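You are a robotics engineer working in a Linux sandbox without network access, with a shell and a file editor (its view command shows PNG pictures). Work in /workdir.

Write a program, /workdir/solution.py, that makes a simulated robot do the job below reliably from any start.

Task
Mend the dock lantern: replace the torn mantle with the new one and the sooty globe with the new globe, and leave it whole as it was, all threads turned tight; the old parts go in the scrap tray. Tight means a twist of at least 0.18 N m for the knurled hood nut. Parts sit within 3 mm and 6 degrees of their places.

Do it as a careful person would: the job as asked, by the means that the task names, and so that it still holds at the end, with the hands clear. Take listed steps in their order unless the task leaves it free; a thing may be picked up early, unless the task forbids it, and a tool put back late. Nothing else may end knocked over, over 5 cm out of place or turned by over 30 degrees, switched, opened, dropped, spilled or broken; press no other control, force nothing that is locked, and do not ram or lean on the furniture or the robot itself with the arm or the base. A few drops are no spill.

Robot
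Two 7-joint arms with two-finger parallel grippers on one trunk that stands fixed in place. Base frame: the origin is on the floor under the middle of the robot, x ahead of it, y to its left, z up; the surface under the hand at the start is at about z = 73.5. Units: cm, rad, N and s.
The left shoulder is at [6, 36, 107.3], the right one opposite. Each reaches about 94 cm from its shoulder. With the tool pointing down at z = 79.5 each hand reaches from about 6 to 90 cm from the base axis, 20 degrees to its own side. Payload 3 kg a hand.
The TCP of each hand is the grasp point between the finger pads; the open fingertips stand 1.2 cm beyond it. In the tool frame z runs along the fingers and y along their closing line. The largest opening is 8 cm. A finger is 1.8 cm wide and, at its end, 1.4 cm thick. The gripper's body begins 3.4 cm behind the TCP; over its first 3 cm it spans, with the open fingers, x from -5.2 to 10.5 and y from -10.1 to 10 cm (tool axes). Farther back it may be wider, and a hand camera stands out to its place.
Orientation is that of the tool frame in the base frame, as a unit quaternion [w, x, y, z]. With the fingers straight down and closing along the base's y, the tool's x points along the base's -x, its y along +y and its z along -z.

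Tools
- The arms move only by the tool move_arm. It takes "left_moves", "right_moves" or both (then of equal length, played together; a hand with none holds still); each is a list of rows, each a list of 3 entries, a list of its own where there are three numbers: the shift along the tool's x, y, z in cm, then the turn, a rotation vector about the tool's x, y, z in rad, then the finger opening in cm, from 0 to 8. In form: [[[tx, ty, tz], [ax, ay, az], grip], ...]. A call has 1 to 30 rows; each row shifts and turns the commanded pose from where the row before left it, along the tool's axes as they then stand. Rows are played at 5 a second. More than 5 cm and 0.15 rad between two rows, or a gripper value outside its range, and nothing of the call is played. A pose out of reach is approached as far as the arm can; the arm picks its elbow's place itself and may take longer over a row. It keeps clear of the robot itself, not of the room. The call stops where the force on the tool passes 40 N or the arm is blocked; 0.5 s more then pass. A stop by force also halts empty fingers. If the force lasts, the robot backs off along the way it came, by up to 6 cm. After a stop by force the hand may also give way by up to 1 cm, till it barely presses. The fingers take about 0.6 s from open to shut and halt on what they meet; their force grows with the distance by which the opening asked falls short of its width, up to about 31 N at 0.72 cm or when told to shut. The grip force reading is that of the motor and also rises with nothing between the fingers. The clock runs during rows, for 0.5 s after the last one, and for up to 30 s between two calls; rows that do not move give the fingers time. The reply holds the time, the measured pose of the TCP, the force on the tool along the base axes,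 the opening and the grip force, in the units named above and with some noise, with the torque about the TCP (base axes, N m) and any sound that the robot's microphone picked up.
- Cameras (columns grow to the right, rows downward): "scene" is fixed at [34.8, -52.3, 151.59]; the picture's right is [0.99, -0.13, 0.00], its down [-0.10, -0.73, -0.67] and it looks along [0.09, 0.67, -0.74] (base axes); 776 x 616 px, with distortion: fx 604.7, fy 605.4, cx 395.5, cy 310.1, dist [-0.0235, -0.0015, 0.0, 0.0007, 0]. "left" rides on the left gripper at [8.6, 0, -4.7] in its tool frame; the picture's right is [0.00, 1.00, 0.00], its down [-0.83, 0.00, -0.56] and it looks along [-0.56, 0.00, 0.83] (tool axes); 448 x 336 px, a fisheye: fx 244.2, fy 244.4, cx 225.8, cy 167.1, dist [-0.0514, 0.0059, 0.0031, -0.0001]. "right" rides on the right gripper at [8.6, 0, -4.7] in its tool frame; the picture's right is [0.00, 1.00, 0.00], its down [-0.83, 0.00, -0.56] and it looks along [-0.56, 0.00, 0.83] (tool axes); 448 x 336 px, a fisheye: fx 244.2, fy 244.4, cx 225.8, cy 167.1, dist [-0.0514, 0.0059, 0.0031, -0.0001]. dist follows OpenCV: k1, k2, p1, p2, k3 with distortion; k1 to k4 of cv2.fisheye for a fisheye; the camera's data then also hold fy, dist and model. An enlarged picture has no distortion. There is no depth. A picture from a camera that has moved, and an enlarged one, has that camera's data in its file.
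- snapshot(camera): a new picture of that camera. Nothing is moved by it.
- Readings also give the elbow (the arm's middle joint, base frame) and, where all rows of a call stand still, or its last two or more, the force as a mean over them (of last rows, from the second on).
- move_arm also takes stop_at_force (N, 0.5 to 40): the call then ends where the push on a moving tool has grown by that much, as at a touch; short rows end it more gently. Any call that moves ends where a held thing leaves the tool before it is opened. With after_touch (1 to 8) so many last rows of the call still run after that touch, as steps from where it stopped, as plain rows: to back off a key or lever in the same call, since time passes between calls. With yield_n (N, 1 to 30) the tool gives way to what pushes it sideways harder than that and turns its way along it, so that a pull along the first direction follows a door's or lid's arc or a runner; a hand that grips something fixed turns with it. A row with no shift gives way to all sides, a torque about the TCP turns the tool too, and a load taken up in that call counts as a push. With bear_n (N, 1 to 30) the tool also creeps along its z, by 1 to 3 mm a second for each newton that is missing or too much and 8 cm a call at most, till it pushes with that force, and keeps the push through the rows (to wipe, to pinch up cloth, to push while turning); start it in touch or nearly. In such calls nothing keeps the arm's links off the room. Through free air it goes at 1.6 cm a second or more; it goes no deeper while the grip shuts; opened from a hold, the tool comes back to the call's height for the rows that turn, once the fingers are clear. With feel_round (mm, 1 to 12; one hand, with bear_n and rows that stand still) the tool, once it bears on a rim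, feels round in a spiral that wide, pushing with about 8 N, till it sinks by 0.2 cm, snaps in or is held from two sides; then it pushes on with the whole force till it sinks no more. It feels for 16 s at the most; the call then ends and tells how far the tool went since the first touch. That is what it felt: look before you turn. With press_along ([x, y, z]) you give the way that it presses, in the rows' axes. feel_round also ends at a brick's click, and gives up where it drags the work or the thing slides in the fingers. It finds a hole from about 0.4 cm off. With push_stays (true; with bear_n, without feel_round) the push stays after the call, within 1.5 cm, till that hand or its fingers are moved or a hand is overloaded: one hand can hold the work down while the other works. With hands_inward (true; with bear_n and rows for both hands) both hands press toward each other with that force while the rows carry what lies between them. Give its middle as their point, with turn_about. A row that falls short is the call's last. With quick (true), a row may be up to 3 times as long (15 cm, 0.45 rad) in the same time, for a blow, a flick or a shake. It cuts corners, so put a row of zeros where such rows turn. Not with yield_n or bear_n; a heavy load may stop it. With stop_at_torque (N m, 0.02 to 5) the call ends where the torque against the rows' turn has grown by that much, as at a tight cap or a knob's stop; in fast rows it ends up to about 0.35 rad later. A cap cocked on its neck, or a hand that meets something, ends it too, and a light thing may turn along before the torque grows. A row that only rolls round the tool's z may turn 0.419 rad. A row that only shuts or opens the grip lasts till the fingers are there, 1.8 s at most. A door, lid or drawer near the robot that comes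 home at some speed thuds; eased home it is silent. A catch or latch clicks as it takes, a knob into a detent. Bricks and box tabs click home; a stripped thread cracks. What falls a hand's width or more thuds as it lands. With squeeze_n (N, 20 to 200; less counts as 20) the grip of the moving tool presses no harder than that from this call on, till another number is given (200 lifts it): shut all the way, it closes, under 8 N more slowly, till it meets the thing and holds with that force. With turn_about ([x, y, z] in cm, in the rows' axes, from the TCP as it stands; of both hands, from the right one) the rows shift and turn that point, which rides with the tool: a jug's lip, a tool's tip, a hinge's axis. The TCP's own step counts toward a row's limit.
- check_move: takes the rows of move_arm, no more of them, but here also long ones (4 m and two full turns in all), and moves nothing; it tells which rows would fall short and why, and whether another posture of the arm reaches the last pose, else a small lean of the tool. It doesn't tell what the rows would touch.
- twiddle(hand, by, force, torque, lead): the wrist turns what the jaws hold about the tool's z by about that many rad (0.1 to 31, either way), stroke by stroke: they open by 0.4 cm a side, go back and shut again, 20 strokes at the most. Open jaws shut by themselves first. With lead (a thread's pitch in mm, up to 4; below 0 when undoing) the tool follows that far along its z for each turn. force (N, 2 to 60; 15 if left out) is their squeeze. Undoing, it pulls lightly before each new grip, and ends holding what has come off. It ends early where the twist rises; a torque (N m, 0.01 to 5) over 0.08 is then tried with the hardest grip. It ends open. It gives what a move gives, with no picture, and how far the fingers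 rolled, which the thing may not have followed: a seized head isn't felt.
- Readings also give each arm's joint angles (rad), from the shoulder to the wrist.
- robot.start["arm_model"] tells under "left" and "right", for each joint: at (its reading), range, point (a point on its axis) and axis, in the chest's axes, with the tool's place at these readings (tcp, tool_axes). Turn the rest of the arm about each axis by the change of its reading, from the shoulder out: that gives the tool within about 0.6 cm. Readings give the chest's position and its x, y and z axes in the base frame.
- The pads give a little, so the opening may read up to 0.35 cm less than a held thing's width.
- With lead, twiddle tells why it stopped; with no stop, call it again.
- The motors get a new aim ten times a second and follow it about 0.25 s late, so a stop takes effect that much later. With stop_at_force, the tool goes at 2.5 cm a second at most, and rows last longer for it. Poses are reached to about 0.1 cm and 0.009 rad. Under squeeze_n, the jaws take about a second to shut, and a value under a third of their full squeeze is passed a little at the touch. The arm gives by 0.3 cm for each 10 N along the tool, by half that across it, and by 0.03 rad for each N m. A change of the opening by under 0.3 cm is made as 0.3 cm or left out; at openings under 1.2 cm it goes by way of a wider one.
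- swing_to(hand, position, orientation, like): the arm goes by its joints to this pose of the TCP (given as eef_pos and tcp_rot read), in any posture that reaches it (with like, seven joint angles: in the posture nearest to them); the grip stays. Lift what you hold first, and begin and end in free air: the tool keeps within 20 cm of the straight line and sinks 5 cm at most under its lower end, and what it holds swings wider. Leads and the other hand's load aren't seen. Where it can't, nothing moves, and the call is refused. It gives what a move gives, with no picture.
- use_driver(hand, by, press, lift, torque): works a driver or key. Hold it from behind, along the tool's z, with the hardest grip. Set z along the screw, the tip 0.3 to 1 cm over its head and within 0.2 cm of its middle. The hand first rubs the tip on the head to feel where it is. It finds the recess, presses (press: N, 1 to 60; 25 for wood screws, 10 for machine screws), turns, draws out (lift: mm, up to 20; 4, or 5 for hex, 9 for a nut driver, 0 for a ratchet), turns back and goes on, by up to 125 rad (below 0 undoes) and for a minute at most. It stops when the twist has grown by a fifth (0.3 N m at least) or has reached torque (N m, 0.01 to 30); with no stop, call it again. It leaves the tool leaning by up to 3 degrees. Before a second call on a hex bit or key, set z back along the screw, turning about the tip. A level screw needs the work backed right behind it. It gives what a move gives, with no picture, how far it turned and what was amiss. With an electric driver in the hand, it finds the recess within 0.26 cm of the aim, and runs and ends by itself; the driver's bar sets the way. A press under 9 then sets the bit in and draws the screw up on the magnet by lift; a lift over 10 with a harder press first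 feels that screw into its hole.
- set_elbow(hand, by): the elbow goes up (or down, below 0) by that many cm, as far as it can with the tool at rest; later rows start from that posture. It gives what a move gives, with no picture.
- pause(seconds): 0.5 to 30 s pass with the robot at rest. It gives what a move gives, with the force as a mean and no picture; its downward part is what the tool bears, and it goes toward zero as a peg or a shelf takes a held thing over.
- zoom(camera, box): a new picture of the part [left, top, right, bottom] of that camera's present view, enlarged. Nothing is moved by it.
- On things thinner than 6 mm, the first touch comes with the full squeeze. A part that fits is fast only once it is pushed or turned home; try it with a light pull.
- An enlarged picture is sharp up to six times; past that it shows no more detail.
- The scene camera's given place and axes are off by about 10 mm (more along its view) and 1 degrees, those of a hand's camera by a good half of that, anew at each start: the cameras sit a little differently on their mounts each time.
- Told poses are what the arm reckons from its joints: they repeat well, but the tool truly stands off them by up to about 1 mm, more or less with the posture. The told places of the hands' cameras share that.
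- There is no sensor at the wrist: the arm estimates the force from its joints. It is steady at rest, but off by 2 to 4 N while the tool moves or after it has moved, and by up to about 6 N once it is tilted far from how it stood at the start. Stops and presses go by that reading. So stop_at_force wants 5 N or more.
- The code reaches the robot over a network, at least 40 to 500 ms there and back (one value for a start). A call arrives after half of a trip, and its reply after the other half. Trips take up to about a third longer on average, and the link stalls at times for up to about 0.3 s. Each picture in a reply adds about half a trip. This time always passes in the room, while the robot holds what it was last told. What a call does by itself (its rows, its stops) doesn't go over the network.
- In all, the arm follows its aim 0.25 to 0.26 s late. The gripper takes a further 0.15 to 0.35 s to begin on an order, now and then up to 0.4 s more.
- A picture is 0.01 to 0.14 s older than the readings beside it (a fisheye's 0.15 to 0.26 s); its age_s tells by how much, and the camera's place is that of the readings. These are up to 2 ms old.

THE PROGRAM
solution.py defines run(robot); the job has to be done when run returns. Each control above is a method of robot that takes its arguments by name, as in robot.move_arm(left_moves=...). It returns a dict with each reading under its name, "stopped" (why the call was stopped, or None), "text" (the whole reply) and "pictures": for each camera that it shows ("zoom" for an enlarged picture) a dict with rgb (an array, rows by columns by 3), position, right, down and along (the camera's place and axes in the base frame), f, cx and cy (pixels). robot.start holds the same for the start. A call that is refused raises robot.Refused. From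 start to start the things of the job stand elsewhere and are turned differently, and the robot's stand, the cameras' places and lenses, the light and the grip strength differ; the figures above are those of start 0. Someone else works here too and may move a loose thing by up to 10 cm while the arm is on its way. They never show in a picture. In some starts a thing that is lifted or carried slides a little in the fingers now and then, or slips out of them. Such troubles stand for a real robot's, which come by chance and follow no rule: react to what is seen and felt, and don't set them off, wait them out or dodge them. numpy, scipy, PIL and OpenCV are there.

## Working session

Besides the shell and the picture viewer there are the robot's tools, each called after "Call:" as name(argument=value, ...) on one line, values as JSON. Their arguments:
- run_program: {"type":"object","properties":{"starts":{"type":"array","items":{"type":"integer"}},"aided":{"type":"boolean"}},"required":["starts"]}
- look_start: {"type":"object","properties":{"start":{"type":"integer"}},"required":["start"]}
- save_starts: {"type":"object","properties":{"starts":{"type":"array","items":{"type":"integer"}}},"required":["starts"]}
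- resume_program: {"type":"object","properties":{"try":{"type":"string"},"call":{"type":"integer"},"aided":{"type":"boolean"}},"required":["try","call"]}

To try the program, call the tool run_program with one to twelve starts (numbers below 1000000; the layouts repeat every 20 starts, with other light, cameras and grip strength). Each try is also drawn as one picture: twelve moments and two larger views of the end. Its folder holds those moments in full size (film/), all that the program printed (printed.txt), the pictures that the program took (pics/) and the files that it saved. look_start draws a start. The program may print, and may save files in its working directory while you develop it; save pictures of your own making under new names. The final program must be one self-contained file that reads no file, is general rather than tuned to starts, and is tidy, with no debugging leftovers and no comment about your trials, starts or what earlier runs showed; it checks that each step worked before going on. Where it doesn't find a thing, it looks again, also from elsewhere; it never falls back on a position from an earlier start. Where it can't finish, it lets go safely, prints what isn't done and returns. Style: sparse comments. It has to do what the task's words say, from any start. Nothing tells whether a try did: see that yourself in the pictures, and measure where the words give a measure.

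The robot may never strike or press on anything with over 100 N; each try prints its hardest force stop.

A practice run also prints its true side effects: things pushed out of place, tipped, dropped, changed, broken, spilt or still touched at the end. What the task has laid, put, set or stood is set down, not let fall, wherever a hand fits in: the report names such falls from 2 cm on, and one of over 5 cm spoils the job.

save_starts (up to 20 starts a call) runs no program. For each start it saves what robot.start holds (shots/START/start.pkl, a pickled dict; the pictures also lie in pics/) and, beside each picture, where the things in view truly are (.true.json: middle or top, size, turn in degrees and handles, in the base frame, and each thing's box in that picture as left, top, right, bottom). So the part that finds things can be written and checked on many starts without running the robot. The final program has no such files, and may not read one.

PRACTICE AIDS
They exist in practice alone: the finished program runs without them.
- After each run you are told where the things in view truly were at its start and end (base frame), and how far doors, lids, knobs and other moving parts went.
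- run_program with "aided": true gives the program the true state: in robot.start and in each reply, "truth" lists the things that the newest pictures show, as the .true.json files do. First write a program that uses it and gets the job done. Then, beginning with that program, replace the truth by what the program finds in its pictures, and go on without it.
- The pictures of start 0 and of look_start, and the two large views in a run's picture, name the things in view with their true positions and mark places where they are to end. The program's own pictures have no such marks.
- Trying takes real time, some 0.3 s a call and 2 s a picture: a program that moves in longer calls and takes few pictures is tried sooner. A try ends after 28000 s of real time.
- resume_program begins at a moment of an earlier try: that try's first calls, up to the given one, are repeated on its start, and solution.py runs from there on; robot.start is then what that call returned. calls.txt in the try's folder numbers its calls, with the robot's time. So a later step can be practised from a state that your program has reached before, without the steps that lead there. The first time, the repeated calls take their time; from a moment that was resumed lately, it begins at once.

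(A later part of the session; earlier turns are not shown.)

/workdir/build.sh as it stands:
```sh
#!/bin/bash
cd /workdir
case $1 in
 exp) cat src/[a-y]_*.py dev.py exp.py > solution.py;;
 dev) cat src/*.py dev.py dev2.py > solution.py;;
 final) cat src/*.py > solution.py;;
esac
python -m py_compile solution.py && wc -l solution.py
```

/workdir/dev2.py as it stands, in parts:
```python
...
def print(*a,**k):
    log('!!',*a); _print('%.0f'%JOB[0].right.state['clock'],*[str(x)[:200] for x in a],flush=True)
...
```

```bash
cd /workdir && sed -n 1090,1513p solution.py; cat dev.py dev2.py; cat tmp/lg.py
```

```text
        """Finds a part that got away: on the rod or on the table."""
        if norm(part.last_seen[:2] - self.lantern.pose[:2, 3]) < 5:
            self.go_and_watch(arm, apply(self.lantern.pose, (part.seat + 2) * UP), 21, leans=(0,))
            self.look_on_rod(arm, part, 0.6)
        if part.pose is None:
            self.find(arm, part, part.last_seen)

    # taking parts

    def plan_grasp(self, arm, part):
        """The tool pose that takes a part best, or None, and its score."""
        cloud = self.cloud(part, *([self.lantern, *self.stack] if self.on_lantern(part) else []))
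        options, bonus = part.grasps(self.floor(part.middle))
        if not options:
            return None, -np.inf
        bonus = bonus - 0.7 * self.hidden(arm, [raised(T, 4) for T in options], part.middle, cloud)
        ranks = self.rank(arm, options, cloud, part.opening + 0.4, bonus=bonus)
        return (options[ranks[0][0]], ranks[0][1]) if ranks else (None, -np.inf)

    def taker(self, arm, part):
        """The arm that is to take a part: the other one if only that gets at it."""
        for hand in (arm, self.left if arm is self.right else self.right):
            if part in self.stack or self.plan_grasp(hand, part)[0] is not None:
                return hand
        return arm

    def over(self, part, grasp):
        """The tool pose over a grasp from which the hand looks and comes down."""
        clear = self.lantern.pose[2, 3] + ROD_TOP + 3.5 - grasp[2, 3] if self.on_lantern(part) else 0
        return raised(grasp, max(clear, 6))

    def follow_part(self, arm, part, grasp, within):
        """Looks at the part anew and gives the grasp that goes with its pose, unless that has changed much."""
        before = part.pose
        if part in self.stack:
            self.measure_lantern(arm)
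        else:
            part.pose = self.inspect(arm, part, before)
        if part.pose is not None:
            swing = along(before[:3, :3].T @ part.pose[:3, 2])
            part.pose = pose(part.pose[:3, 3], before[:3, :3] @ swing)
            if norm(part.middle - apply(before, part.shape.middle)) < within and norm(rotvec(swing)) < 0.2:
                return part.pose @ inverse(before) @ grasp
        raise Trouble(f"the {part.name} is not where it was")

    def close_on(self, arm, part):
        grasp, _ = self.plan_grasp(arm, part)
        if grasp is None:
            part.pose = part.pose if part in self.stack else None
            raise Lost(f"there is no room to take the {part.name}")
        arm.grip = 8
        arm.travel(self.over(part, grasp), self.cloud())
        grasp = self.follow_part(arm, part, grasp, 1.5)
        way = 2.5 * (part.pose[:3, 2] if tilt(part.pose) < UPSET else UP)
        arm.grip = part.opening
        arm.go(raised(shifted(grasp, way), arm.tool[2, 3] - grasp[2, 3] - way[2]))
        if arm.line(shifted(grasp, way), 1.0, stop_at_force=9):
            raise Trouble(f"the hand met something over the {part.name}")
        if part not in self.stack:
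            grasp = self.follow_part(arm, part, grasp, 0.8)
        arm.settle(shifted(grasp, way), 0.05)
        arm.line(grasp, 0.5, stop_at_force=8)
        if norm(arm.tool[:3, 3] - grasp[:3, 3]) > 0.45:
            raise Trouble(f"the fingers met something at the {part.name}")
        if not arm.state["stopped"]:
            arm.settle(grasp, 0.04)
        self.grip(arm, part)

    def grip(self, arm, part):
        arm.set_grip(0, squeeze_n=part.squeeze)
        if not self.between_fingers(arm, part):
            raise Trouble(f"the fingers missed the {part.name}")

    @staticmethod
    def between_fingers(arm, part):
        return max(0.15, min(part.width, part.shape.height) - 0.5) < arm.width < part.width + 0.5

    def take(self, arm, part):
        """Takes a part and lifts it clear of where it was."""
        if part is self.nut and self.on_lantern(part):
            self.unscrew(arm, part)
        else:
            self.close_on(arm, part)
        part.hold = part.held(arm.tool)
        arm.load = apply(part.hold, part.shape.surface())
        arm.pace = LOAD_PACE if tilt(part.pose) < UPSET else 0.4 * LOAD_PACE  # let fall, a lying part rolls far
        rise = self.lantern.pose[2, 3] + ROD_TOP + 1.5 - part.pose[2, 3] if self.on_lantern(part) else 5
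        self.stack = [p for p in self.stack if p is not part]
        if arm.line(raised(arm.tool, rise), 0.5, stop_at_force=10):
            raise Trouble(f"the {part.name} did not come up in the fingers")
        self.check_hold(arm, part)

    def check_hold(self, arm, part):
        """Makes sure that the part is still held, and measures how it sits in the fingers."""
        if not self.between_fingers(arm, part):
            raise Trouble(f"the {part.name} slipped out")
        view = arm.look(apply(arm.tool @ part.hold, part.shape.middle), part.span)
        slack = [0.15, 0.15, 0.15, 0.005, 0.015, 0]
        fits = [fit([view], part.shape, view.tool @ part.hold, slack, 0.12)]
        for drop, angle in grid((0, 0.4, 0.8), (0, -0.2, 0.2)):
            swung = raised(view.tool @ pose(R=spin([0, angle, 0])) @ part.hold, -drop)
            T, good = fit([view], part.shape, swung, np.multiply(slack, [1, 1, 1.5, 1, 4 if angle else 1, 0]), 0.25)
            fits.append((T, good - (0.12 if angle else 0.05)))
        T, good = best_of(fits)
        if good > 0.35:
            part.hold = inverse(view.tool) @ T
            arm.load = apply(part.hold, part.shape.surface())

    def let_go(self, arm, part):
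        part.pose = arm.tool @ part.hold
        part.last_seen, part.hold = part.middle, None
        arm.load, arm.pace = np.zeros((0, 3)), FREE_PACE
        arm.set_grip(part.opening, squeeze_n=200)

    # putting parts

    def releases(self, arm, part, places, cloud, slants=None, **ways):
        """Poses for the held part at the places, as upright as it can be, those that suit the arm best first."""
        bearings = np.radians(range(0, 360, 10 if len(places) < 3 else 20))
        for slant in slants or part.stances(part.hold):
            options = [part.resting(place, place[2], slant, bearing) for place in places for bearing in bearings]
            bonus = -0.3 * (np.arange(len(options)) // len(bearings)) / len(places)
            tools = [T @ inverse(part.hold) for T in options]
            ranks = self.rank(arm, tools, cloud, part.opening, arm.load, bonus=bonus, **ways)
            if ranks:
                return [options[i] for i, _ in ranks]
        raise Trouble(f"there is no room to put the {part.name}")

    def free_spots(self, arm, part):
        """Places on the bare table, between the things that stand on it, the roomiest and nearest first."""
        standing, foot = self.known(part, *self.stack), self.lantern.pose[:2, 3]
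        spots = foot + grid(np.arange(-20, 50, 1.5), np.arange(-50, 45, 1.5))
        inside = self.within(spots)
        room = cKDTree(np.vstack([t.points()[:, :2] for t in standing])).query(spots)[0] - part.shape.radius
        off = spots - foot
        worth = np.minimum(room, 8) - 0.12 * norm(off, axis=1) - 0.4 * np.maximum(0, -arm.sign * off[:, 1])
        chosen = []
        for i in np.argsort(-worth):
            spot = np.r_[spots[i], TABLE]
            if (len(chosen) < 14 and inside[i] > 0.5 * part.shape.radius and room[i] > 1.5
                    and self.floor(spot) == TABLE and all(norm(spot - other) > 4.5 for other in chosen)):
                chosen.append(spot)
        if not chosen:
            raise Trouble(f"there is no free place for the {part.name}")
        return chosen

    def lower(self, arm, part, goal):
        """Sets the held part down at a pose and looks at where it stands."""
        arm.travel(raised(goal, 3) @ inverse(part.hold), self.cloud())
        self.check_hold(arm, part)
        tool = goal @ inverse(part.hold)
        arm.go(raised(tool, 1.8))
        touched = arm.line(raised(tool, -1.2), 0.25, stop_at_force=5)
        if not touched or arm.tool[2, 3] > tool[2, 3] + 1.0 or not self.between_fingers(arm, part):
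            raise Trouble(f"the {part.name} did not touch down where it should")
        self.let_go(arm, part)
        arm.go(raised(arm.tool, 6), 1.5)
        arm.set_grip(8)
        part.pose = self.inspect(arm, part, part.pose)

    def park(self, arm, part, taker=None):
        """Sets the held part on a free spot where it can be taken well afterwards."""
        taker, later, tried = taker or arm, copy(part), []
        for goal in self.releases(arm, part, self.free_spots(taker, part), self.cloud()):
            later.pose = part.settled(goal)
            if all(norm((later.pose - part.settled(other))[:3, 2:]) > 0.5 for other, _ in tried):
                tried.append((goal, self.plan_grasp(taker, later)[1] - 0.01 * len(tried)))
                if tried[-1][1] > 0.7 or len(tried) == 30:
                    break
        self.lower(arm, part, best_of(tried)[0])

    def scrap(self, arm, part):
        self.measure_tray(arm, part)
        ends = apply(self.tray.pose, [(x, 0, TRAY_FLOOR) for x in (-4.3, 4.3)])
        for other in self.parts:
            if other is not part and self.in_tray(other):
                ends = [max(ends, key=lambda end: norm(end - other.middle))]
        self.lower(arm, part, self.releases(arm, part, ends, self.cloud())[0])
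        self.measure_tray(arm, part)

    def thread_on(self, arm, part, R=None):
        """Lowers the held part, with axes R, over the rod as far as it goes."""
        clear = ROD_TOP + 2.5 - part.seat
        if R is None:
            seat, cloud = apply(self.lantern.pose, part.seat * UP), self.cloud(self.lantern, *self.stack)
            ways = ((0, 5), (0, clear + 1), (6.5, clear))
            R = self.releases(arm, part, [seat], cloud, [0], ways=ways)[0][:3, :3]

        def tool_at(rise):
            return pose(self.lantern.pose[:3, 3] + (part.seat + rise) * UP, R) @ inverse(part.hold)

        def left():
            return arm.tool[2, 3] - tool_at(0)[2, 3]

        arm.travel(backed(tool_at(clear), 6.5, 0), self.cloud())
        self.check_hold(arm, part)
        if not part.held_well():
            raise Trouble(f"the {part.name} has swung in the fingers")
        self.measure_lantern(arm, part)
        arm.go(tool_at(clear))
        arm.settle(tool_at(clear), 0.06)
        if not arm.line(tool_at(part.entry + 0.5), 0.5, stop_at_force=7):
            arm.settle(tool_at(part.entry + 0.5), 0.025)
        down = arm.tool[:3, :3].T @ -UP
        wriggle = [[STILL, (turn * down).tolist(), 0] for turn in (0, 0, 0.1, 0.1, -0.1, -0.1, -0.1, -0.1, 0.1, 0.1)]
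        feel = dict(bear_n=5, feel_round=3)
        for rows, how in ((None, None), (wriggle, dict(bear_n=8)), (arm.still(5), feel), (arm.still(5), feel)):
            if rows:
                arm.play(rows, press_along=down.tolist(), **how)
            arm.line(raised(arm.tool, -left() - 0.6), 0.3, stop_at_force=6)
            if not self.between_fingers(arm, part):
                raise Trouble(f"the {part.name} slipped out")
            if left() < (THREAD + 0.25 if part is self.nut else 0.8 if rows else 0.35):
                return
        raise Trouble(f"the {part.name} did not go down the rod")

    def leave_seated(self, arm, part):
        """Lets go, backs off and checks in a picture that the part sits in its place."""
        self.let_go(arm, part)
        arm.go(self.over(part, arm.tool), 1.5)
        arm.set_grip(8)
        if part is self.nut:
            self.measure_lantern(arm)
        self.look_on_rod(arm, part, 0.35)
        if part not in self.stack:
            raise Trouble(f"the {part.name} does not sit in its place")

    def fit_on(self, arm, part):
        self.thread_on(arm, part)
        self.leave_seated(arm, part)

    # the nut

    def wound_up(self, arm, way):
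        """The tool pose that grips the seated nut, with the wrist rolled to where a stroke begins."""
        heading = arm.bearing(self.lantern.pose[:3, 3]) - arm.sign * 225 + way * 120
        return pose(apply(self.lantern.pose, self.nut.seat * UP + self.nut.spot), aim(heading))

    @staticmethod
    def twist(arm, step, count, press=PRESS, **stop):
        """Rolls the gripped nut while bearing on it; gives the turn made and whether it met the torque."""
        before = arm.tool
        arm.play(arm.still(3), bear_n=press)
        why = arm.play([[STILL, [0, 0, step], 0]] * count, bear_n=press, **stop)["stopped"]
        turn = np.sign(step) * rotvec(before[:3, :3].T @ arm.tool[:3, :3])[2]
        return (turn + 1) % (2 * np.pi) - 1, "torque" in (why or "")

    @staticmethod
    def roll_back(arm, back, to):
        """Opens the fingers round the nut and rolls them back for the next stroke."""
        count, arm.grip = int(abs(back) / ROLL) + 1, 3.8
        arm.play(arm.still() + [[[0, 0, -0.4], STILL, arm.grip]] + [[STILL, [0, 0, back / count], arm.grip]] * count)
        arm.settle(to, 0.07)

    def pulls_off(self, arm, nut):
        """Whether the nut follows one of three light pulls."""
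        self.grip(arm, nut)
        if any(not arm.line(raised(arm.tool, 0.8), 0.2, stop_at_force=7) for _ in range(3)):
            return True
        arm.set_grip(nut.opening)
        return False

    @staticmethod
    def turns_off(arm):
        """Whether the nut leaves its thread when it is turned back under a light pull."""
        arm.play([[STILL, [0, 0, -ROLL], arm.grip]] * 3)
        reply = arm.call("twiddle", hand=arm.side, by=-5, force=25, lead=-20 * np.pi * LEAD)
        return "come off" in (reply["stopped"] or "")

    def unscrew(self, arm, nut):
        """Runs the nut up its thread, slowly at first, and takes it off; one that lies on top is only lifted."""
        arm.grip = 8
        arm.travel(raised(self.wound_up(arm, -1), 6.5), self.cloud())
        self.measure_lantern(arm)
        top, arm.grip = raised(self.wound_up(arm, -1), THREAD), nut.opening
        depth = min(THREAD, top[2, 3] - nut.spot[2] - nut.pose[2, 3])
        depth = depth if depth > 0.4 * THREAD else 0
        arm.go(raised(top, 2.5))
        if arm.line(raised(top, -depth), 0.5, stop_at_force=8):
            raise Trouble("the hand met something over the nut")
        arm.settle(raised(top, -depth), 0.07)
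        loose = depth == 0 and self.pulls_off(arm, nut)
        for stroke in [(-CREEP, 14, FIRM_PRESS)] + [(-ROLL, 10)] * 15:
            if loose or depth < 0.05 and (self.turns_off(arm) or self.pulls_off(arm, nut)):
                nut.pose = pose(arm.tool[:3, 3] - nut.spot)
                self.stack = [p for p in self.stack if p is not nut]
                self.grip(arm, nut)
                return
            arm.settle(raised(top, -depth), 0.07)
            self.grip(arm, nut)
            turn, _ = self.twist(arm, *stroke)
            depth = max(0, depth - turn * LEAD)
            self.roll_back(arm, turn, raised(top, -depth))
        raise Trouble("the nut does not come off")

    def tighten(self, arm, nut):
        """Runs the nut down its whole thread, slowly at last, till three grips in a row meet the torque."""
        top, depth, firm = raised(self.wound_up(arm, 1), THREAD), 0, 0
        while True:
            stroke = (CREEP, 14) if firm else (0.1, 30) if depth > 0.75 * THREAD else (ROLL, 10)
            turn, met = self.twist(arm, *stroke, stop_at_torque=TIGHT)
            firm = firm + 1 if met else 0
            if met and depth + turn * LEAD > 0.85 * THREAD:
                turn += self.twist(arm, CREEP, 10, FIRM_PRESS)[0]
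            depth += max(turn, 0.3) * LEAD
            self.tight = firm >= 3 and depth > 0.98 * THREAD
            if self.tight or firm == 8 or depth > 1.5 * THREAD:
                return
            self.roll_back(arm, -turn, raised(top, -min(depth, THREAD)))
            self.grip(arm, nut)

    def screw_on(self, arm, nut):
        across = self.wound_up(arm, 1)[:3, :3] @ nut.hold[:3, 0]
        self.thread_on(arm, nut, spin(np.arctan2(across[1], across[0]) * UP))
        self.tighten(arm, nut)
        self.leave_seated(arm, nut)

    # the whole

    def recover(self, arm, part):
        """After a step that failed: takes stock of the part and gets the hand into free air."""
        def rise():
            return arm.line(raised(arm.tool, max(0, TABLE + 33 - arm.tool[2, 3])), 0.5, stop_at_force=10)

        arm.missed.append(arm.tool)
        if part.hold is not None:
            arm.play(arm.still(3))
            if self.between_fingers(arm, part) and not rise():
                return
            self.let_go(arm, part)
            part.pose = None
        elif arm.width < 7:
            arm.set_grip(min(8, max(part.opening, arm.width + 0.6 * (arm.grip == 0))), squeeze_n=200)
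        rise()

    def move(self, arm, part, put, done):
        """Takes a part and puts it somewhere, till it is seen to be there. A part that lay, or that would not go
        on, is first stood on the table and taken anew."""
        anew, hand, searches = False, arm, 0
        for _ in range(14):
            try:
                if part.hold is None:
                    if part.pose is None:
                        self.locate(hand, part)
                    taker = arm if done(part) else self.taker(arm, part)
                    if taker is not hand:
                        self.withdraw(hand)
                        hand = taker
                    if done(part):
                        return
                    self.take(hand, part)
                    anew = done == self.seated and not (tilt(part.pose) < UPSET and part.held_well())
                if anew or hand is not arm:
                    self.park(hand, part, arm)
                else:
                    put(arm, part)
            except Trouble as trouble:
                searches += isinstance(trouble, Lost)
                if searches == 3:
                    raise
                print(f"Trying again, as {trouble}.")
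                self.recover(hand, part)
                anew = anew or done == self.seated
        raise Trouble(f"the {part.name} could not be moved")

    def prepare(self):
        self.survey()
        self.withdraw(self.right)
        self.calibrate(self.left)
        place = self.lantern.pose[:3, 3] + [10, 27, 0] if self.board.pose is None else self.board.middle
        for part in (self.new_globe, self.new_mantle):
            self.find(self.left, part, place)
        self.withdraw(self.left)
        self.calibrate(self.right)

    def finish(self):
        self.withdraw(self.right)
        if not self.tight:
            raise Trouble("the nut did not take the full twist")

    def give_up(self):
        """Sets down what is held and clears the hands away, as far as that can be done."""
        for arm in (self.right, self.left):
            try:
                for part in self.parts:
                    if part.hold is not None and len(arm.load):
                        self.park(arm, part)
                self.withdraw(arm)
            except Trouble as trouble:
                print(f"The {arm.side} hand stays where it is, as {trouble}.")

    def steps(self):
        right, left = self.right, self.left
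        off, away, on = (self.park, self.off_lantern), (self.scrap, self.in_tray), (self.fit_on, self.seated)
        return [("finding the things", self.prepare),
                ("taking the nut off", self.move, right, self.nut, *off),
                ("taking the hood off", self.move, right, self.hood, *off),
                ("taking the burner head off", self.move, right, self.head, *off),
                ("scrapping the sooty globe", self.move, right, self.old_globe, *away),
                ("scrapping the torn mantle", self.move, right, self.old_mantle, *away),
                ("clearing the right hand away", self.withdraw, right),
                ("fitting the new mantle", self.move, left, self.new_mantle, *on),
                ("fitting the new globe", self.move, left, self.new_globe, *on),
                ("clearing the left hand away", self.withdraw, left),
                ("putting the burner head back", self.move, right, self.head, *on),
                ("putting the hood back", self.move, right, self.hood, *on),
                ("screwing the nut on", self.move, right, self.nut, self.screw_on, self.seated),
                ("making sure that the nut is tight", self.finish)]

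    def work(self, steps):
        for i, (_, step, *arguments) in enumerate(steps):
            try:
                self.right.missed, self.left.missed = [], []
                step(*arguments)
            except Trouble as trouble:
                print(f"Stopped, as {trouble}. Not done: {'; '.join(name for name, *_ in steps[i:])}.")
                self.give_up()
                return
        print("The lantern is mended.")


def run(robot):
    job = Job(robot)
    job.work(job.steps())


# ---- DEV ----
import pickle as _pk, time as _time
from PIL import Image as _Im
np.set_printoptions(precision=2, suppress=True, linewidth=200)
TRUTH = {}
_look, _call, _count = Arm.look, Arm.call, [0, 0]
def _call2(self, control, **a):
    r = _call(self, control, **a)
    _count[1] += 1
    for t in r.get('truth') or []: TRUTH[t['name']] = t
    return r
def _look2(self, point=None, size=None):
    v = _look(self, point, size)
    v.n = _count[0]; _count[0] += 1
    _pk.dump(dict(picture=v.picture, tool=v.tool, width=self.width, side=self.side, mount=self.mount, told=self.told_mount, truth=dict(TRUTH), point=point, size=size, clock=self.state['clock'], call=_count[1]), open('v%03d.pkl' % v.n, 'wb'))
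    return v
Arm.look, Arm.call = _look2, _call2

NAMES={'hood nut':'knurled hood nut','hood':'lantern hood','spares board':'lantern spares board','leaflet':'lantern leaflet','lantern':'dock lantern'}
JOB=[None]
def _err(t,T=None):
    T=t.pose if T is None else T
    tr=TRUTH.get(NAMES.get(t.name,t.name))
    if T is None: return 'None'
    m=apply(T,t.shape.middle) if isinstance(t.shape,Turned) else T[:3,3]
    s='%s tilt %.1f'%(m,tilt(T))
    if tr: s+=' ERR %s (true tilt %s)'%(m-tr['centre'],tr.get('tilt'))
    return s
_LOG=open('log.txt','w'); _print=print
def log(*a): _print('%6.1f #%d v%d'%(JOB[0].right.state['clock'],_count[1],_count[0]-1),*a,flush=True,file=_LOG)
def print(*a,**k):
    log('!!',*a); _print('%.0f'%JOB[0].right.state['clock'],*[str(x)[:200] for x in a],flush=True)
def _wrap(cls,name,after=None,before=None):
    f=getattr(cls,name); static=isinstance(cls.__dict__[name],staticmethod)
    def g(self,*a,**k):
        if cls is Job: JOB[0]=self
        b=before(self,*a,**k) if before else None
        r=f(*a,**k) if static else f(self,*a,**k)
        if after: after(self,r,b,*a,**k)
        return r
    g.__name__=name
    setattr(cls,name,g)
_fit=fit; Q=[]
def fit(*a,**k):
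    r=_fit(*a,**k); Q.append(r[1]); return r
def _q():
    s='q%.2f'%max(Q or [0]); Q.clear(); return s
def _clr(*a,**k): Q.clear()
def _hd(T): return 'hd %.0f lean %.0f'%(np.degrees(np.arctan2(T[1,0],T[0,0])),180-tilt(T))
def _st(s):
    st=dict(s.right.robot.start); st['pictures']={k:{a:b for a,b in p.items() if a!='rgb'} for k,p in st['pictures'].items()}
    _pk.dump(st,open('start.pkl','wb'))
_wrap(Job,'survey',lambda s,r,b:[log(t.name,_err(t)) for t in s.things[:4]],_st)
_wrap(Job,'calibrate',lambda s,r,b,a:log('calib',a.side,a.mount[:3,3]-a.told_mount[:3,3],_err(s.lantern),_q()),_clr)
_wrap(Job,'measure_lantern',lambda s,r,b,a,h=None:log('  lantern moved',s.lantern.pose[:3,3]-b[:3,3],np.array(Q[-4:]),_q()),lambda s,*a:(Q.clear(),s.lantern.pose)[1])
_wrap(Job,'measure_tray',lambda s,r,b,*a:log('  tray',_err(s.tray),_q()),_clr)
_wrap(Job,'inspect',lambda s,r,b,a,p,g:log('  inspect',p.name,'None' if r is None else _err(p,r),_q()),_clr)
_wrap(Job,'find',None,lambda s,a,p,pl:log(' find',p.name,np.array(pl)))
_wrap(Job,'close_on',lambda s,r,b,a,p:log(' closed',p.name,a.width,a.state[a.side+'_finger_force'],_hd(a.tool),a.joints))
def _ch(s,r,b,a,p):
    D=inverse(b)@p.hold
    log('  hold',p.name,'w',a.width,'d',apply(D,p.shape.middle)-p.shape.middle,np.degrees(rotvec(D[:3,:3])),_q(),_err(p,a.tool@p.hold).split('tilt',1)[1])
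_wrap(Job,'check_hold',_ch,lambda s,a,p:(Q.clear(),p.hold)[1])
_wrap(Job,'let_go',lambda s,r,b,a,p:log(' let go',p.name,_err(p),_hd(a.tool),a.joints))
_wrap(Job,'look_on_rod',lambda s,r,b,a,p,l:log(' on rod',p.name,p in s.stack,_err(p),np.array(Q),_q()),_clr)
def _tw(s,r,b,a,step,*p,**k):
    x=''
    if TRUTH and (step>0 or 0):
        a.call('snapshot',camera=a.side) if r[1] or step<0.2 else 0
        n,l=TRUTH['knurled hood nut'],TRUTH['dock lantern']; x=(n['centre'],(n['yaw']-l['yaw'])%360,l['yaw']) if r[1] or step<0.2 else ''
    log('   twist %.2f'%step,'%.2f'%r[0],r[1],a.tool[:3,3],a.state[a.side+'_contact_force'],a.state[a.side+'_torque'],a.state[a.side+'_finger_force'],x)
_wrap(Job,'twist',_tw)
def _mv(s,a,p,put,done):
    log('MOVE',p.name,put.__name__)
    step=[i for i,x in enumerate(s.steps()) if len(x)>4 and x[3] is p and x[4]==put][0]
    _pk.dump(dict(step=step,poses={t.name:(t.pose,getattr(t,'last_seen',None)) for t in s.things},stack=[p.name for p in s.stack],arms={a.side:(a.mount,a.told_mount) for a in (s.left,s.right)}),open('state%03d.pkl'%_count[1],'wb'))
_wrap(Job,'move',None,_mv)
def _cl(s,r,b,c,**k):
    for l in r['text'].split('\n'):
        if 'sound' in l or 'hear' in l or 'microphone' in l: log('   SOUND',l)
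    if c in('twiddle','swing_to') or k.get('press_along') or (r['stopped'] and not k.get('stop_at_force') and not k.get('stop_at_torque')): log('   ',c,'feel' if k.get('feel_round') else 'wriggle' if k.get('press_along') else '',s.tool[:3,3],r.get('fingers rolled',''),r['stopped'])
    elif r['stopped'] and not k.get('stop_at_torque'): log('    touch',s.tool[:3,3],r[s.side+'_contact_force'],r['stopped'][28:70])
_wrap(Arm,'call',_cl)
_wrap(Job,'work',None,lambda s,st:0)
"""summary of anomalies in run logs"""
import sys,re,glob,numpy as np
for d in sorted(sum([glob.glob('/workdir/runs/'+a+'*') for a in sys.argv[1:]],[])):
    print('==',d.split('/')[-1]); 
    for l in open(d+'/log.txt'):
        V=[np.array(x.split(),float) for x in re.findall(r'\[([-\d. e+]+)\]',l)]
        q=re.search(r'q([\d.]+)',l); q=float(q[1]) if q else 1
        e=re.search(r'ERR \[([-\d. e+]+)\]',l); e=np.array(e[1].split(),float) if e else np.zeros(3)
        show='!!' in l and 'mended' not in l or re.search('STAGED|SOUND|swing|wriggle|feel|blocked|left the',l)
        if ' hold ' in l and (np.abs(V[0]).max()>.15 or np.abs(V[1]).max()>2.5 or q<.6): show=1
        if 'lantern moved' in l and (np.abs(V[0]).max()>.2 or q<.55): show=1
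        if 'on rod' in l and ('False' in l or q<.55 or np.abs(e).max()>.25): show=1
        if 'inspect' in l and (q<.66 or np.abs(e).max()>.35): show=1
        if 'calib' in l and q<.7: show=1
        if show: print(l.rstrip()[:170])
```

```bash
cd /workdir && cp solution.py tmp/final_049.py && ./build.sh dev
```

```text
1599 solution.py
```

Call:
run_program(starts=[300])

```text
start 300: the program ran to its end; ended at 923 s after 496 calls; force stops 0; side effects: none; picture: runs/050_start300/film.png
truly, at the start (base frame, cm): dock lantern middle [40.2, 14.7, 84.7], turned -100.0 degrees; new mantle middle [55.0, 41.9, 77.2], turned 49.0 degrees; new globe middle [45.4, 39.6, 78.4], turned 39.0 degrees; lantern hood middle [40.2, 14.6, 92.5], turned -100.0 degrees; knurled hood nut middle [40.2, 14.6, 95.7], turned -100.0 degrees; sooty globe middle [40.2, 14.6, 87.2], turned -100.0 degrees; dock scrap top [48.5, -11.6, 73.9], turned -65.0 degrees; lantern spares board middle [51.3, 38.0, 74.9], turned -78.0 degrees; scrap tray middle [48.5, -11.6, 75.0], turned -65.0 degrees
truly, at the end (base frame, cm): dock lantern middle [40.1, 14.9, 84.7], turned -102.0 degrees; new mantle middle [40.2, 14.9, 86.0], turned 5.0 degrees; new globe middle [40.1, 14.8, 87.2], turned 27.0 degrees; lantern hood middle [40.0, 14.9, 92.5], turned 180.0 degrees; knurled hood nut middle [40.1, 14.9, 95.7], turned -107.0 degrees; torn mantle middle [46.2, -7.6, 76.7], turned 52.0 degrees; sooty globe middle [50.3, -15.2, 77.9], turned -141.0 degrees; dock scrap top [48.5, -11.6, 73.9], turned -65.0 degrees; lantern spares board middle [51.3, 38.0, 74.9], turned -77.0 degrees
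923 The lantern is mended.
```

```bash
cd /workdir && cat > solution.py <<'EOF'
def run(robot):
    print(robot.start["stopped"])
    print(robot.start["text"][:1500])
EOF
```

```text
(no output)
```

Call:
resume_program(try="049_start300", call=395)

```text
start 300: the program ran to its end; ended at 750 s after 0 calls; force stops 0; side effects: dock nut is still touched; picture: runs/051_start300/film.png
truly, at the start (base frame, cm): dock lantern middle [40.2, 14.7, 84.7], turned -100.0 degrees; new mantle middle [55.0, 41.9, 77.2], turned 49.0 degrees; new globe middle [45.4, 39.6, 78.4], turned 39.0 degrees; lantern hood middle [40.2, 14.6, 92.5], turned -100.0 degrees; knurled hood nut middle [40.2, 14.6, 95.7], turned -100.0 degrees; sooty globe middle [40.2, 14.6, 87.2], turned -100.0 degrees; dock scrap top [48.5, -11.6, 73.9], turned -65.0 degrees; lantern spares board middle [51.3, 38.0, 74.9], turned -78.0 degrees; scrap tray middle [48.5, -11.6, 75.0], turned -65.0 degrees
truly, at the end (base frame, cm): dock lantern middle [40.3, 14.8, 84.7], turned -99.0 degrees; new mantle middle [40.3, 14.8, 86.1], turned 8.0 degrees; new globe middle [40.2, 14.7, 87.2], turned 31.0 degrees; lantern hood middle [40.2, 14.7, 92.5], turned -131.0 degrees; knurled hood nut middle [40.3, 14.7, 96.2], turned -41.0 degrees; torn mantle middle [46.3, -7.7, 76.7], turned 51.0 degrees; sooty globe middle [50.4, -16.1, 77.9], turned -139.0 degrees; dock scrap top [48.5, -11.6, 73.9], turned -65.0 degrees; lantern spares board middle [51.3, 38.0, 74.9], turned -77.0 degrees; scrap tray middle [48.5, -11.6, 75.0], turned -65.0 degrees; lantern leaflet middle [81.4, 17.6, 86.8], turned -84.0 degrees
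None
clock: 750.0
left_eef_pos: [41.93, 46.06, 115.37]
left_tcp_rot: [0.0, 0.002, 1.0, -0.001]
left_contact_force: [-1.2, -0.8, -0.6]
left_torque: [0.01, -0.02, 0.15]
left_width: 7.97
left_finger_force: 0.1
left_joint angles: [-0.028, -0.6, -0.199, 2.423, -0.115, 1.312, -0.168]
left_elbow: [-5.2, 37.3, 137.91]
right_eef_pos: [40.28, 14.75, 96.66]
right_tcp_rot: [0.004, 0.16, 0.987, -0.001]
right_contact_force: [-3.8, -3.7, 11.7]
right_torque: [-0.34, 0.02, -0.12]
right_width: 2.72
right_finger_force: 28.9
right_joint angles: [0.763, 0.312, 0.23, 1.943, -0.098, 0.895, 1.363]
right_elbow: [17.2, -22.71, 134.88]
right joints allow a turn about the tool's z of: [0.698, -5.585]
chest position: [-0.0, -0.02, 107.29]
chest axes: [[1.0, 0.0, 0.0003], [0.0, 1.0, 0.0002], [-0.0003, -0.0002, 1.0]]
```

```bash
cd /workdir && cat solution.py | head -5; cp solution.py tmp/probe.py; ./build.sh final && cmp solution.py tmp/final_049.py && cmp solution.py runs/049_start300/solution.py && echo same; ls runs | tail -4
python - <<'EOF'
for r in ('049_start300','050_start300'):
    L=[l.split() for l in open(f'runs/{r}/calls.txt')]
    t=[0]+[float(l[1]) for l in L]
    print(r,' '.join(f"{l[0]}:{t[i+1]-t[i]:.1f}{'' if l[3]=='move_arm' else l[3][0]}" for i,l in enumerate(L) if i>=368 or 38<=i<=120))
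EOF
grep -n "twist\|touch" runs/050_start300/log.txt | tail -50 | cut -c1-170
```

```text
def run(robot):
    print(robot.start["stopped"])
    print(robot.start["text"][:1500])
1513 solution.py
same
049_start310
049_start311
050_start300
051_start300
049_start300 39:1.7 40:2.4 41:1.8 42:1.3 43:3.6 44:1.9 45:1.2 46:1.1 47:1.1 48:1.2 49:1.3 50:1.4 51:3.6 52:3.3 53:1.1 54:1.4 55:1.3 56:3.6 57:3.7 58:1.2 59:1.1 60:1.1 61:1.4 62:1.3 63:3.6 64:3.7 65:1.1 66:1.4 67:1.3 68:3.6 69:3.3 70:1.1 71:1.1 72:1.2 73:1.4 74:1.3 75:3.6 76:3.5 77:1.1 78:1.2 79:1.1 80:1.1 81:1.1 82:1.4 83:1.3 84:3.6 85:3.8 86:1.1 87:1.1 88:1.1 89:1.2 90:1.1 91:1.4 92:1.3 93:3.9 94:3.7 95:1.1 96:1.2 97:1.4 98:1.3 99:3.6 100:3.5 101:1.1 102:1.2 103:1.1 104:1.1 105:1.3 106:1.3 107:3.7 108:3.7 109:1.1 110:1.4 111:9.8t 112:1.4 113:1.7 114:0.2z 115:2.6 116:3.3 117:3.7 118:0.2z 119:1.7 120:2.7 121:1.1 369:0.2z 370:0.7z 371:2.3 372:1.1 373:1.2 374:1.2 375:1.9 376:1.1 377:1.1 378:1.1 379:1.2 380:1.8 381:1.3 382:3.9 383:3.5 384:1.1 385:1.1 386:1.4 387:1.3 388:3.7 389:3.3 390:1.1 391:1.1 392:1.2 393:1.1 394:1.4 395:5.3 396:3.6 397:1.2 398:1.1 399:1.3 400:1.4 401:4.3 402:3.5 403:1.2 404:1.1 405:1.2 406:1.1 407:1.3 408:1.4 409:3.7 410:3.7 411:1.2 412:1.3 413:1.3 414:3.8 415:3.5 416:1.1 417:1.2 418:1.1 419:1.1 420:1.3 421:1.4 422:3.6 423:3.3 424:1.1 425:1.4 426:1.3 427:3.7 428:3.7 429:1.1 430:1.1 431:1.3 432:1.4 433:7.1 434:2.9 435:1.1 436:1.1 437:1.2 438:1.1 439:1.3 440:1.3 441:4.3 442:1.3 443:2.7 444:2.7 445:1.7 446:1.2 447:1.1 448:1.2 449:1.3 450:1.3 451:2.0 452:1.4 453:2.7 454:2.1 455:1.2 456:1.1 457:1.1 458:1.1 459:1.4 460:1.4 461:2.3 462:1.4 463:2.7 464:1.7 465:1.9 466:1.4 467:0.3z 468:0.7z 469:5.7
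050_start300 39:1.6 40:2.4 41:1.1 42:1.1 43:1.1 44:1.1 45:1.2 46:1.1 47:1.8 48:1.3 49:3.6 50:1.9 51:1.1 52:1.2 53:1.1 54:1.1 55:1.4 56:1.3 57:3.6 58:3.4 59:1.1 60:1.1 61:1.3 62:1.3 63:3.6 64:3.5 65:1.2 66:1.1 67:1.3 68:1.3 69:3.6 70:3.4 71:1.1 72:1.1 73:1.1 74:1.2 75:1.2 76:1.2 77:1.3 78:1.3 79:3.6 80:3.6 81:1.1 82:1.3 83:1.4 84:3.6 85:3.5 86:1.2 87:1.1 88:1.3 89:1.3 90:3.7 91:3.5 92:1.1 93:1.2 94:1.3 95:1.4 96:3.6 97:3.5 98:1.2 99:1.1 100:1.2 101:1.1 102:1.1 103:1.1 104:1.4 105:1.3 106:3.6 107:3.6 108:1.1 109:1.3 110:1.3 111:3.7 112:3.4 113:1.1 114:1.1 115:1.3 116:9.8t 117:1.4 118:1.7 119:0.2z 120:2.6 121:3.3 369:1.2 370:1.9 371:1.1 372:0.3z 373:3.1 374:1.6 375:0.2z 376:1.5 377:2.4 378:0.2z 379:2.3 380:1.9 381:1.2 382:1.1 383:1.1 384:1.2 385:1.8 386:3.1 387:0.2z 388:2.9 389:6.7 390:1.1 391:0.2z 392:0.7z 393:2.2 394:1.1 395:1.1 396:1.2 397:1.1 398:2.0 399:1.1 400:1.9 401:1.4 402:3.6 403:3.3 404:1.2 405:1.1 406:1.3 407:1.3 408:3.9 409:2.8 410:1.1 411:1.1 412:1.2 413:1.3 414:3.5 415:1.9 416:1.1 417:1.2 418:1.1 419:1.1 420:1.3 421:1.3 422:3.7 423:3.3 424:1.2 425:1.1 426:1.5 427:1.3 428:5.5 429:3.7 430:1.2 431:1.1 432:1.2 433:1.3 434:1.3 435:5.4 436:3.4 437:1.1 438:1.1 439:1.2 440:1.1 441:1.4 442:1.3 443:5.5 444:3.7 445:1.2 446:1.1 447:1.4 448:1.3 449:4.2 450:3.7 451:1.1 452:1.1 453:1.1 454:1.4 455:1.3 456:3.6 457:3.7 458:1.2 459:1.1 460:1.3 461:1.4 462:7.1 463:3.1 464:1.1 465:1.2 466:1.1 467:1.4 468:6.2 469:1.3 470:2.7 471:2.9 472:1.2 473:1.1 474:1.1 475:1.1 476:1.4 477:1.3 478:1.4 479:1.3 480:2.7 481:2.0 482:1.2 483:1.1 484:1.1 485:1.1 486:1.2 487:1.3 488:1.8 489:1.3 490:2.8 491:1.5 492:1.9 493:1.3 494:0.3z 495:0.7z 496:5.9
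13:  93.8 #49 v18    twist -0.06 0.77 False [40.3  14.69 95.94] [-2.2, -2.3, 18.7] [-0.25, -0.14, -0.14] 28.6 
14: 106.5 #57 v18    twist -0.42 4.18 False [40.28 14.69 96.27] [-0.8, -1.0, 11.2] [-0.34, -0.06, -0.08] 29.0 
15: 118.3 #63 v18    twist -0.42 4.18 False [40.26 14.68 96.32] [-3.0, -4.3, 13.9] [-0.16, -0.08, -0.18] 29.4 
16: 130.3 #69 v18    twist -0.42 4.18 False [40.26 14.69 96.27] [-1.0, -2.3, 12.1] [-0.18, 0.1, -0.12] 28.7 
17: 146.8 #79 v18    twist -0.42 4.18 False [40.26 14.67 96.27] [1.5, 0.9, 9.6] [0.0, -0.11, -0.03] 29.2 
18: 157.8 #84 v18    twist -0.42 4.18 False [40.3  14.71 96.5 ] [-1.0, -2.6, 12.2] [-0.05, -0.35, -0.19] 29.2 
19: 169.9 #90 v18    twist -0.42 4.18 False [40.29 14.68 96.63] [-3.2, 0.8, 11.1] [-0.15, -0.04, -0.09] 29.1 
20: 182.0 #96 v18    twist -0.42 4.18 False [40.32 14.73 96.75] [0.0, 0.8, 9.7] [-0.05, -0.15, -0.13] 28.5 
21: 198.6 #106 v18    twist -0.42 4.18 False [40.29 14.7  96.83] [1.0, 2.6, 11.3] [-0.24, -0.13, -0.1] 29.5 
22: 209.6 #111 v18    twist -0.42 4.18 False [40.29 14.74 96.89] [-2.4, -0.3, 11.7] [-0.15, -0.09, 0.0] 28.9 
26: 243.7 #125 v20     touch [60.75  3.65 75.09] [-2.1, 2.1, 0.5] ): the force on the tool changed by as muc
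34: 290.7 #149 v24     touch [ 74.34 -18.79  76.92] [0.1, 0.1, -2.6] d): the force on the tool changed by as mu
42: 345.1 #176 v28     touch [56.31 14.22 75.7 ] [-1.4, 0.8, -0.1] d): the force on the tool changed by as mu
51: 398.1 #205 v33     touch [ 53.68 -13.49  81.38] [1.2, -0.6, 1.4] d): the force on the tool changed by as mu
61: 453.3 #233 v39     touch [46.1  -7.51 79.77] [-0.6, 3.9, -1.2] d): the force on the tool changed by as mu
72: 517.9 #268 v46     touch [40.45 14.75 88.98] [-1.6, -0.4, -1.2] ): the force on the tool changed by as muc
82: 575.2 #304 v52     touch [41.24 10.82 90.54] [-0.9, -0.9, -2.7] : the force on the tool changed by as much
92: 633.8 #339 v58     touch [40.42 14.6  91.45] [-1.5, 0.7, -0.8] d): the force on the tool changed by as mu
102: 684.3 #368 v64     touch [40.21 14.62 93.92] [-0.3, 3.0, -1.5] ): the force on the tool changed by as muc
112: 735.0 #400 v70     touch [40.27 14.71 96.95] [0.0, 0.6, -2.8] ): the force on the tool changed by as muc
113: 740.0 #402 v70    twist 0.42 4.18 False [40.28 14.67 96.85] [-0.5, -0.3, 11.8] [-0.12, -0.15, -0.04] 28.8 
114: 752.1 #408 v70    twist 0.42 2.52 True [40.27 14.65 96.81] [-2.1, -0.4, -2.5] [-0.1, -0.24, -0.12] 28.9 
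115: 763.1 #414 v70    twist 0.06 0.76 False [40.35 14.71 96.77] [-0.9, -3.0, 13.3] [-0.27, -0.09, -0.13] 28.6 
116: 775.8 #422 v70    twist 0.42 4.18 False [40.23 14.75 96.69] [-7.0, -0.2, 10.8] [-0.38, -0.28, -0.06] 28.7 
117: 789.7 #428 v70    twist 0.42 4.18 False [40.27 14.74 96.58] [-3.9, -3.9, 9.9] [-0.2, -0.15, -0.1] 29.0 
118: 804.9 #435 v70    twist 0.42 4.18 False [40.25 14.76 96.53] [-5.1, 0.7, 11.1] [-0.36, -0.14, -0.04] 28.9 
119: 821.0 #443 v70    twist 0.42 4.18 False [40.32 14.74 96.48] [-3.3, -2.7, 11.1] [-0.36, -0.08, -0.09] 29.3 
120: 833.9 #449 v70    twist 0.42 4.18 False [40.32 14.73 96.4 ] [-2.8, -0.5, 13.1] [-0.34, -0.18, -0.14] 29.0 
121: 847.2 #456 v70    twist 0.42 4.18 False [40.32 14.76 96.3 ] [-3.2, 1.3, 11.9] [-0.53, -0.28, -0.1] 29.0 
122: 863.0 #462 v70    twist 0.10 3.00 False [40.35 14.79 96.24] [-3.6, -1.2, 12.6] [-0.14, -0.29, -0.06] 29.0 
123: 877.1 #468 v70    twist 0.10 2.42 True [40.33 14.79 96.15] [-2.3, 2.6, -1.9] [-0.26, -0.03, -0.08] 29.3 
124: 881.1 #470 v70    twist 0.06 0.53 False [40.32 14.92 95.84] [-4.5, -3.7, 19.3] [-0.45, 0.08, 0.53] 29.0 
125: 892.6 #478 v70    twist 0.06 0.10 True [40.32 14.83 96.19] [-3.4, 0.0, -2.1] [-0.05, -0.24, -0.13] 29.1 
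126: 896.6 #480 v70    twist 0.06 0.54 False [40.49 14.89 95.84] [-1.7, -2.2, 17.6] [-0.42, 0.0, 0.17] 28.7 
127: 907.4 #488 v70    twist 0.06 0.15 True [40.26 14.91 96.17] [0.1, 2.8, -1.6] [-0.43, -0.16, -0.28] 28.6 
128: 911.5 #490 v70    twist 0.06 0.54 False [40.39 14.92 95.83] [-1.1, -5.8, 18.5] [-0.17, 0.13, 0.28] 28.4 
```

```bash
cd /workdir && cat > solution.py <<'EOF'
def run(robot):
    s = robot.start
    print(s["stopped"], s["right_eef_pos"], s["right_contact_force"], s["right_torque"], s["right_width"])
EOF
```

```text
(no output)
```

Call:
resume_program(try="049_start300", call=469)

```text
start 300: the program ran to its end; ended at 892 s after 0 calls; force stops 1, the hardest at 40 N; side effects: none; picture: runs/052_start300/film.png
truly, at the start (base frame, cm): dock lantern middle [40.2, 14.7, 84.7], turned -100.0 degrees; new mantle middle [55.0, 41.9, 77.2], turned 49.0 degrees; new globe middle [45.4, 39.6, 78.4], turned 39.0 degrees; lantern hood middle [40.2, 14.6, 92.5], turned -100.0 degrees; knurled hood nut middle [40.2, 14.6, 95.7], turned -100.0 degrees; sooty globe middle [40.2, 14.6, 87.2], turned -100.0 degrees; dock scrap top [48.5, -11.6, 73.9], turned -65.0 degrees; lantern spares board middle [51.3, 38.0, 74.9], turned -78.0 degrees; scrap tray middle [48.5, -11.6, 75.0], turned -65.0 degrees
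truly, at the end (base frame, cm): dock lantern middle [40.3, 15.1, 84.7], turned -105.0 degrees; new mantle middle [40.3, 15.1, 86.0], turned 3.0 degrees; new globe middle [40.2, 15.1, 87.2], turned 25.0 degrees; lantern hood middle [40.2, 15.1, 92.5], turned -129.0 degrees; knurled hood nut middle [40.3, 15.1, 95.7], turned -95.0 degrees; torn mantle middle [46.3, -7.7, 76.7], turned 51.0 degrees; sooty globe middle [50.4, -16.1, 77.9], turned -139.0 degrees; lantern spares board middle [51.3, 38.0, 74.9], turned -77.0 degrees
None [42.04, -46.05, 115.38] [-1.2, 1.3, -1.4] [-0.12, -0.19, -0.13] 7.99
```

Call:
resume_program(try="049_start300", call=443)

```text
start 300: the program ran to its end; ended at 848 s after 0 calls; force stops 0; side effects: dock hood is still touched; dock nut is still touched; picture: runs/053_start300/film.png
truly, at the start (base frame, cm): dock lantern middle [40.2, 14.7, 84.7], turned -100.0 degrees; new mantle middle [55.0, 41.9, 77.2], turned 49.0 degrees; new globe middle [45.4, 39.6, 78.4], turned 39.0 degrees; lantern hood middle [40.2, 14.6, 92.5], turned -100.0 degrees; knurled hood nut middle [40.2, 14.6, 95.7], turned -100.0 degrees; sooty globe middle [40.2, 14.6, 87.2], turned -100.0 degrees; dock scrap top [48.5, -11.6, 73.9], turned -65.0 degrees; lantern spares board middle [51.3, 38.0, 74.9], turned -78.0 degrees; scrap tray middle [48.5, -11.6, 75.0], turned -65.0 degrees
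truly, at the end (base frame, cm): dock lantern middle [40.3, 15.0, 84.7], turned -102.0 degrees; new mantle middle [40.3, 15.0, 86.0], turned 5.0 degrees; new globe middle [40.2, 14.9, 87.2], turned 28.0 degrees; lantern hood middle [40.2, 15.0, 92.5], turned -126.0 degrees; knurled hood nut middle [40.3, 14.9, 95.7], turned -78.0 degrees; torn mantle middle [46.3, -7.7, 76.7], turned 51.0 degrees; sooty globe middle [50.4, -16.1, 77.9], turned -139.0 degrees; lantern spares board middle [51.3, 38.0, 74.9], turned -77.0 degrees; scrap tray middle [48.5, -11.6, 75.0], turned -65.0 degrees; lantern leaflet middle [81.4, 17.6, 86.8], turned -84.0 degrees
None [40.32, 14.88, 95.82] [-0.8, -2.7, 18.8] [-0.43, 0.32, 0.43] 2.75
```

```bash
cd /workdir && cp solution.py tmp/probe.py && cp tmp/final_049.py solution.py
```

```text
(no output)
```

```bash
cd /workdir && cmp solution.py tmp/final_049.py && cp tmp/probe.py solution.py
```

```text
(no output)
```

Call:
resume_program(try="049_start300", call=445)

```text
start 300: the program ran to its end; ended at 852 s after 0 calls; force stops 1, the hardest at 40 N; side effects: none; picture: runs/054_start300/film.png
truly, at the start (base frame, cm): dock lantern middle [40.2, 14.7, 84.7], turned -100.0 degrees; new mantle middle [55.0, 41.9, 77.2], turned 49.0 degrees; new globe middle [45.4, 39.6, 78.4], turned 39.0 degrees; lantern hood middle [40.2, 14.6, 92.5], turned -100.0 degrees; knurled hood nut middle [40.2, 14.6, 95.7], turned -100.0 degrees; sooty globe middle [40.2, 14.6, 87.2], turned -100.0 degrees; dock scrap top [48.5, -11.6, 73.9], turned -65.0 degrees; lantern spares board middle [51.3, 38.0, 74.9], turned -78.0 degrees; scrap tray middle [48.5, -11.6, 75.0], turned -65.0 degrees
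truly, at the end (base frame, cm): dock lantern middle [40.3, 14.9, 84.7], turned -102.0 degrees; new mantle middle [40.3, 15.0, 86.0], turned 6.0 degrees; new globe middle [40.3, 14.9, 87.2], turned 28.0 degrees; lantern hood middle [40.3, 14.9, 92.5], turned -121.0 degrees; knurled hood nut middle [40.3, 14.9, 95.7], turned -74.0 degrees; torn mantle middle [46.3, -7.7, 76.7], turned 51.0 degrees; sooty globe middle [50.4, -16.1, 77.9], turned -139.0 degrees; dock scrap top [48.5, -11.6, 73.9], turned -65.0 degrees; lantern spares board middle [51.3, 38.0, 74.9], turned -77.0 degrees; scrap tray middle [48.5, -11.6, 75.0], turned -65.0 degrees; lantern leaflet middle [81.4, 17.6, 86.8], turned -84.0 degrees
None [40.3, 14.71, 96.17] [-0.8, 1.9, -4.2] [-0.27, -0.08, -0.02] 3.83
```

Call:
resume_program(try="049_start300", call=454)

```text
start 300: the program ran to its end; ended at 867 s after 0 calls; force stops 1, the hardest at 40 N; side effects: dock hood is still touched; picture: runs/055_start300/film.png
truly, at the start (base frame, cm): dock lantern middle [40.2, 14.7, 84.7], turned -100.0 degrees; new mantle middle [55.0, 41.9, 77.2], turned 49.0 degrees; new globe middle [45.4, 39.6, 78.4], turned 39.0 degrees; lantern hood middle [40.2, 14.6, 92.5], turned -100.0 degrees; knurled hood nut middle [40.2, 14.6, 95.7], turned -100.0 degrees; sooty globe middle [40.2, 14.6, 87.2], turned -100.0 degrees; dock scrap top [48.5, -11.6, 73.9], turned -65.0 degrees; lantern spares board middle [51.3, 38.0, 74.9], turned -78.0 degrees; scrap tray middle [48.5, -11.6, 75.0], turned -65.0 degrees
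truly, at the end (base frame, cm): dock lantern middle [40.3, 14.9, 84.7], turned -102.0 degrees; new mantle middle [40.2, 15.0, 86.0], turned 6.0 degrees; new globe middle [40.2, 14.9, 87.2], turned 28.0 degrees; burner head middle [40.3, 14.9, 90.3], turned 44.0 degrees; lantern hood middle [40.2, 14.9, 92.5], turned -120.0 degrees; knurled hood nut middle [40.3, 14.9, 95.7], turned -79.0 degrees; torn mantle middle [46.3, -7.7, 76.7], turned 51.0 degrees; sooty globe middle [50.4, -16.1, 77.9], turned -139.0 degrees; dock scrap top [48.5, -11.6, 73.9], turned -65.0 degrees; lantern spares board middle [51.3, 38.0, 74.9], turned -77.0 degrees; scrap tray middle [48.5, -11.6, 75.0], turned -65.0 degrees; lantern leaflet middle [81.4, 17.6, 86.8], turned -84.0 degrees
None [40.2, 14.99, 95.83] [-3.5, -1.3, 14.5] [-0.25, 0.18, -0.07] 3.76
```

```bash
cd /workdir && cp tmp/final_049.py solution.py
```

```text
(no output)
```

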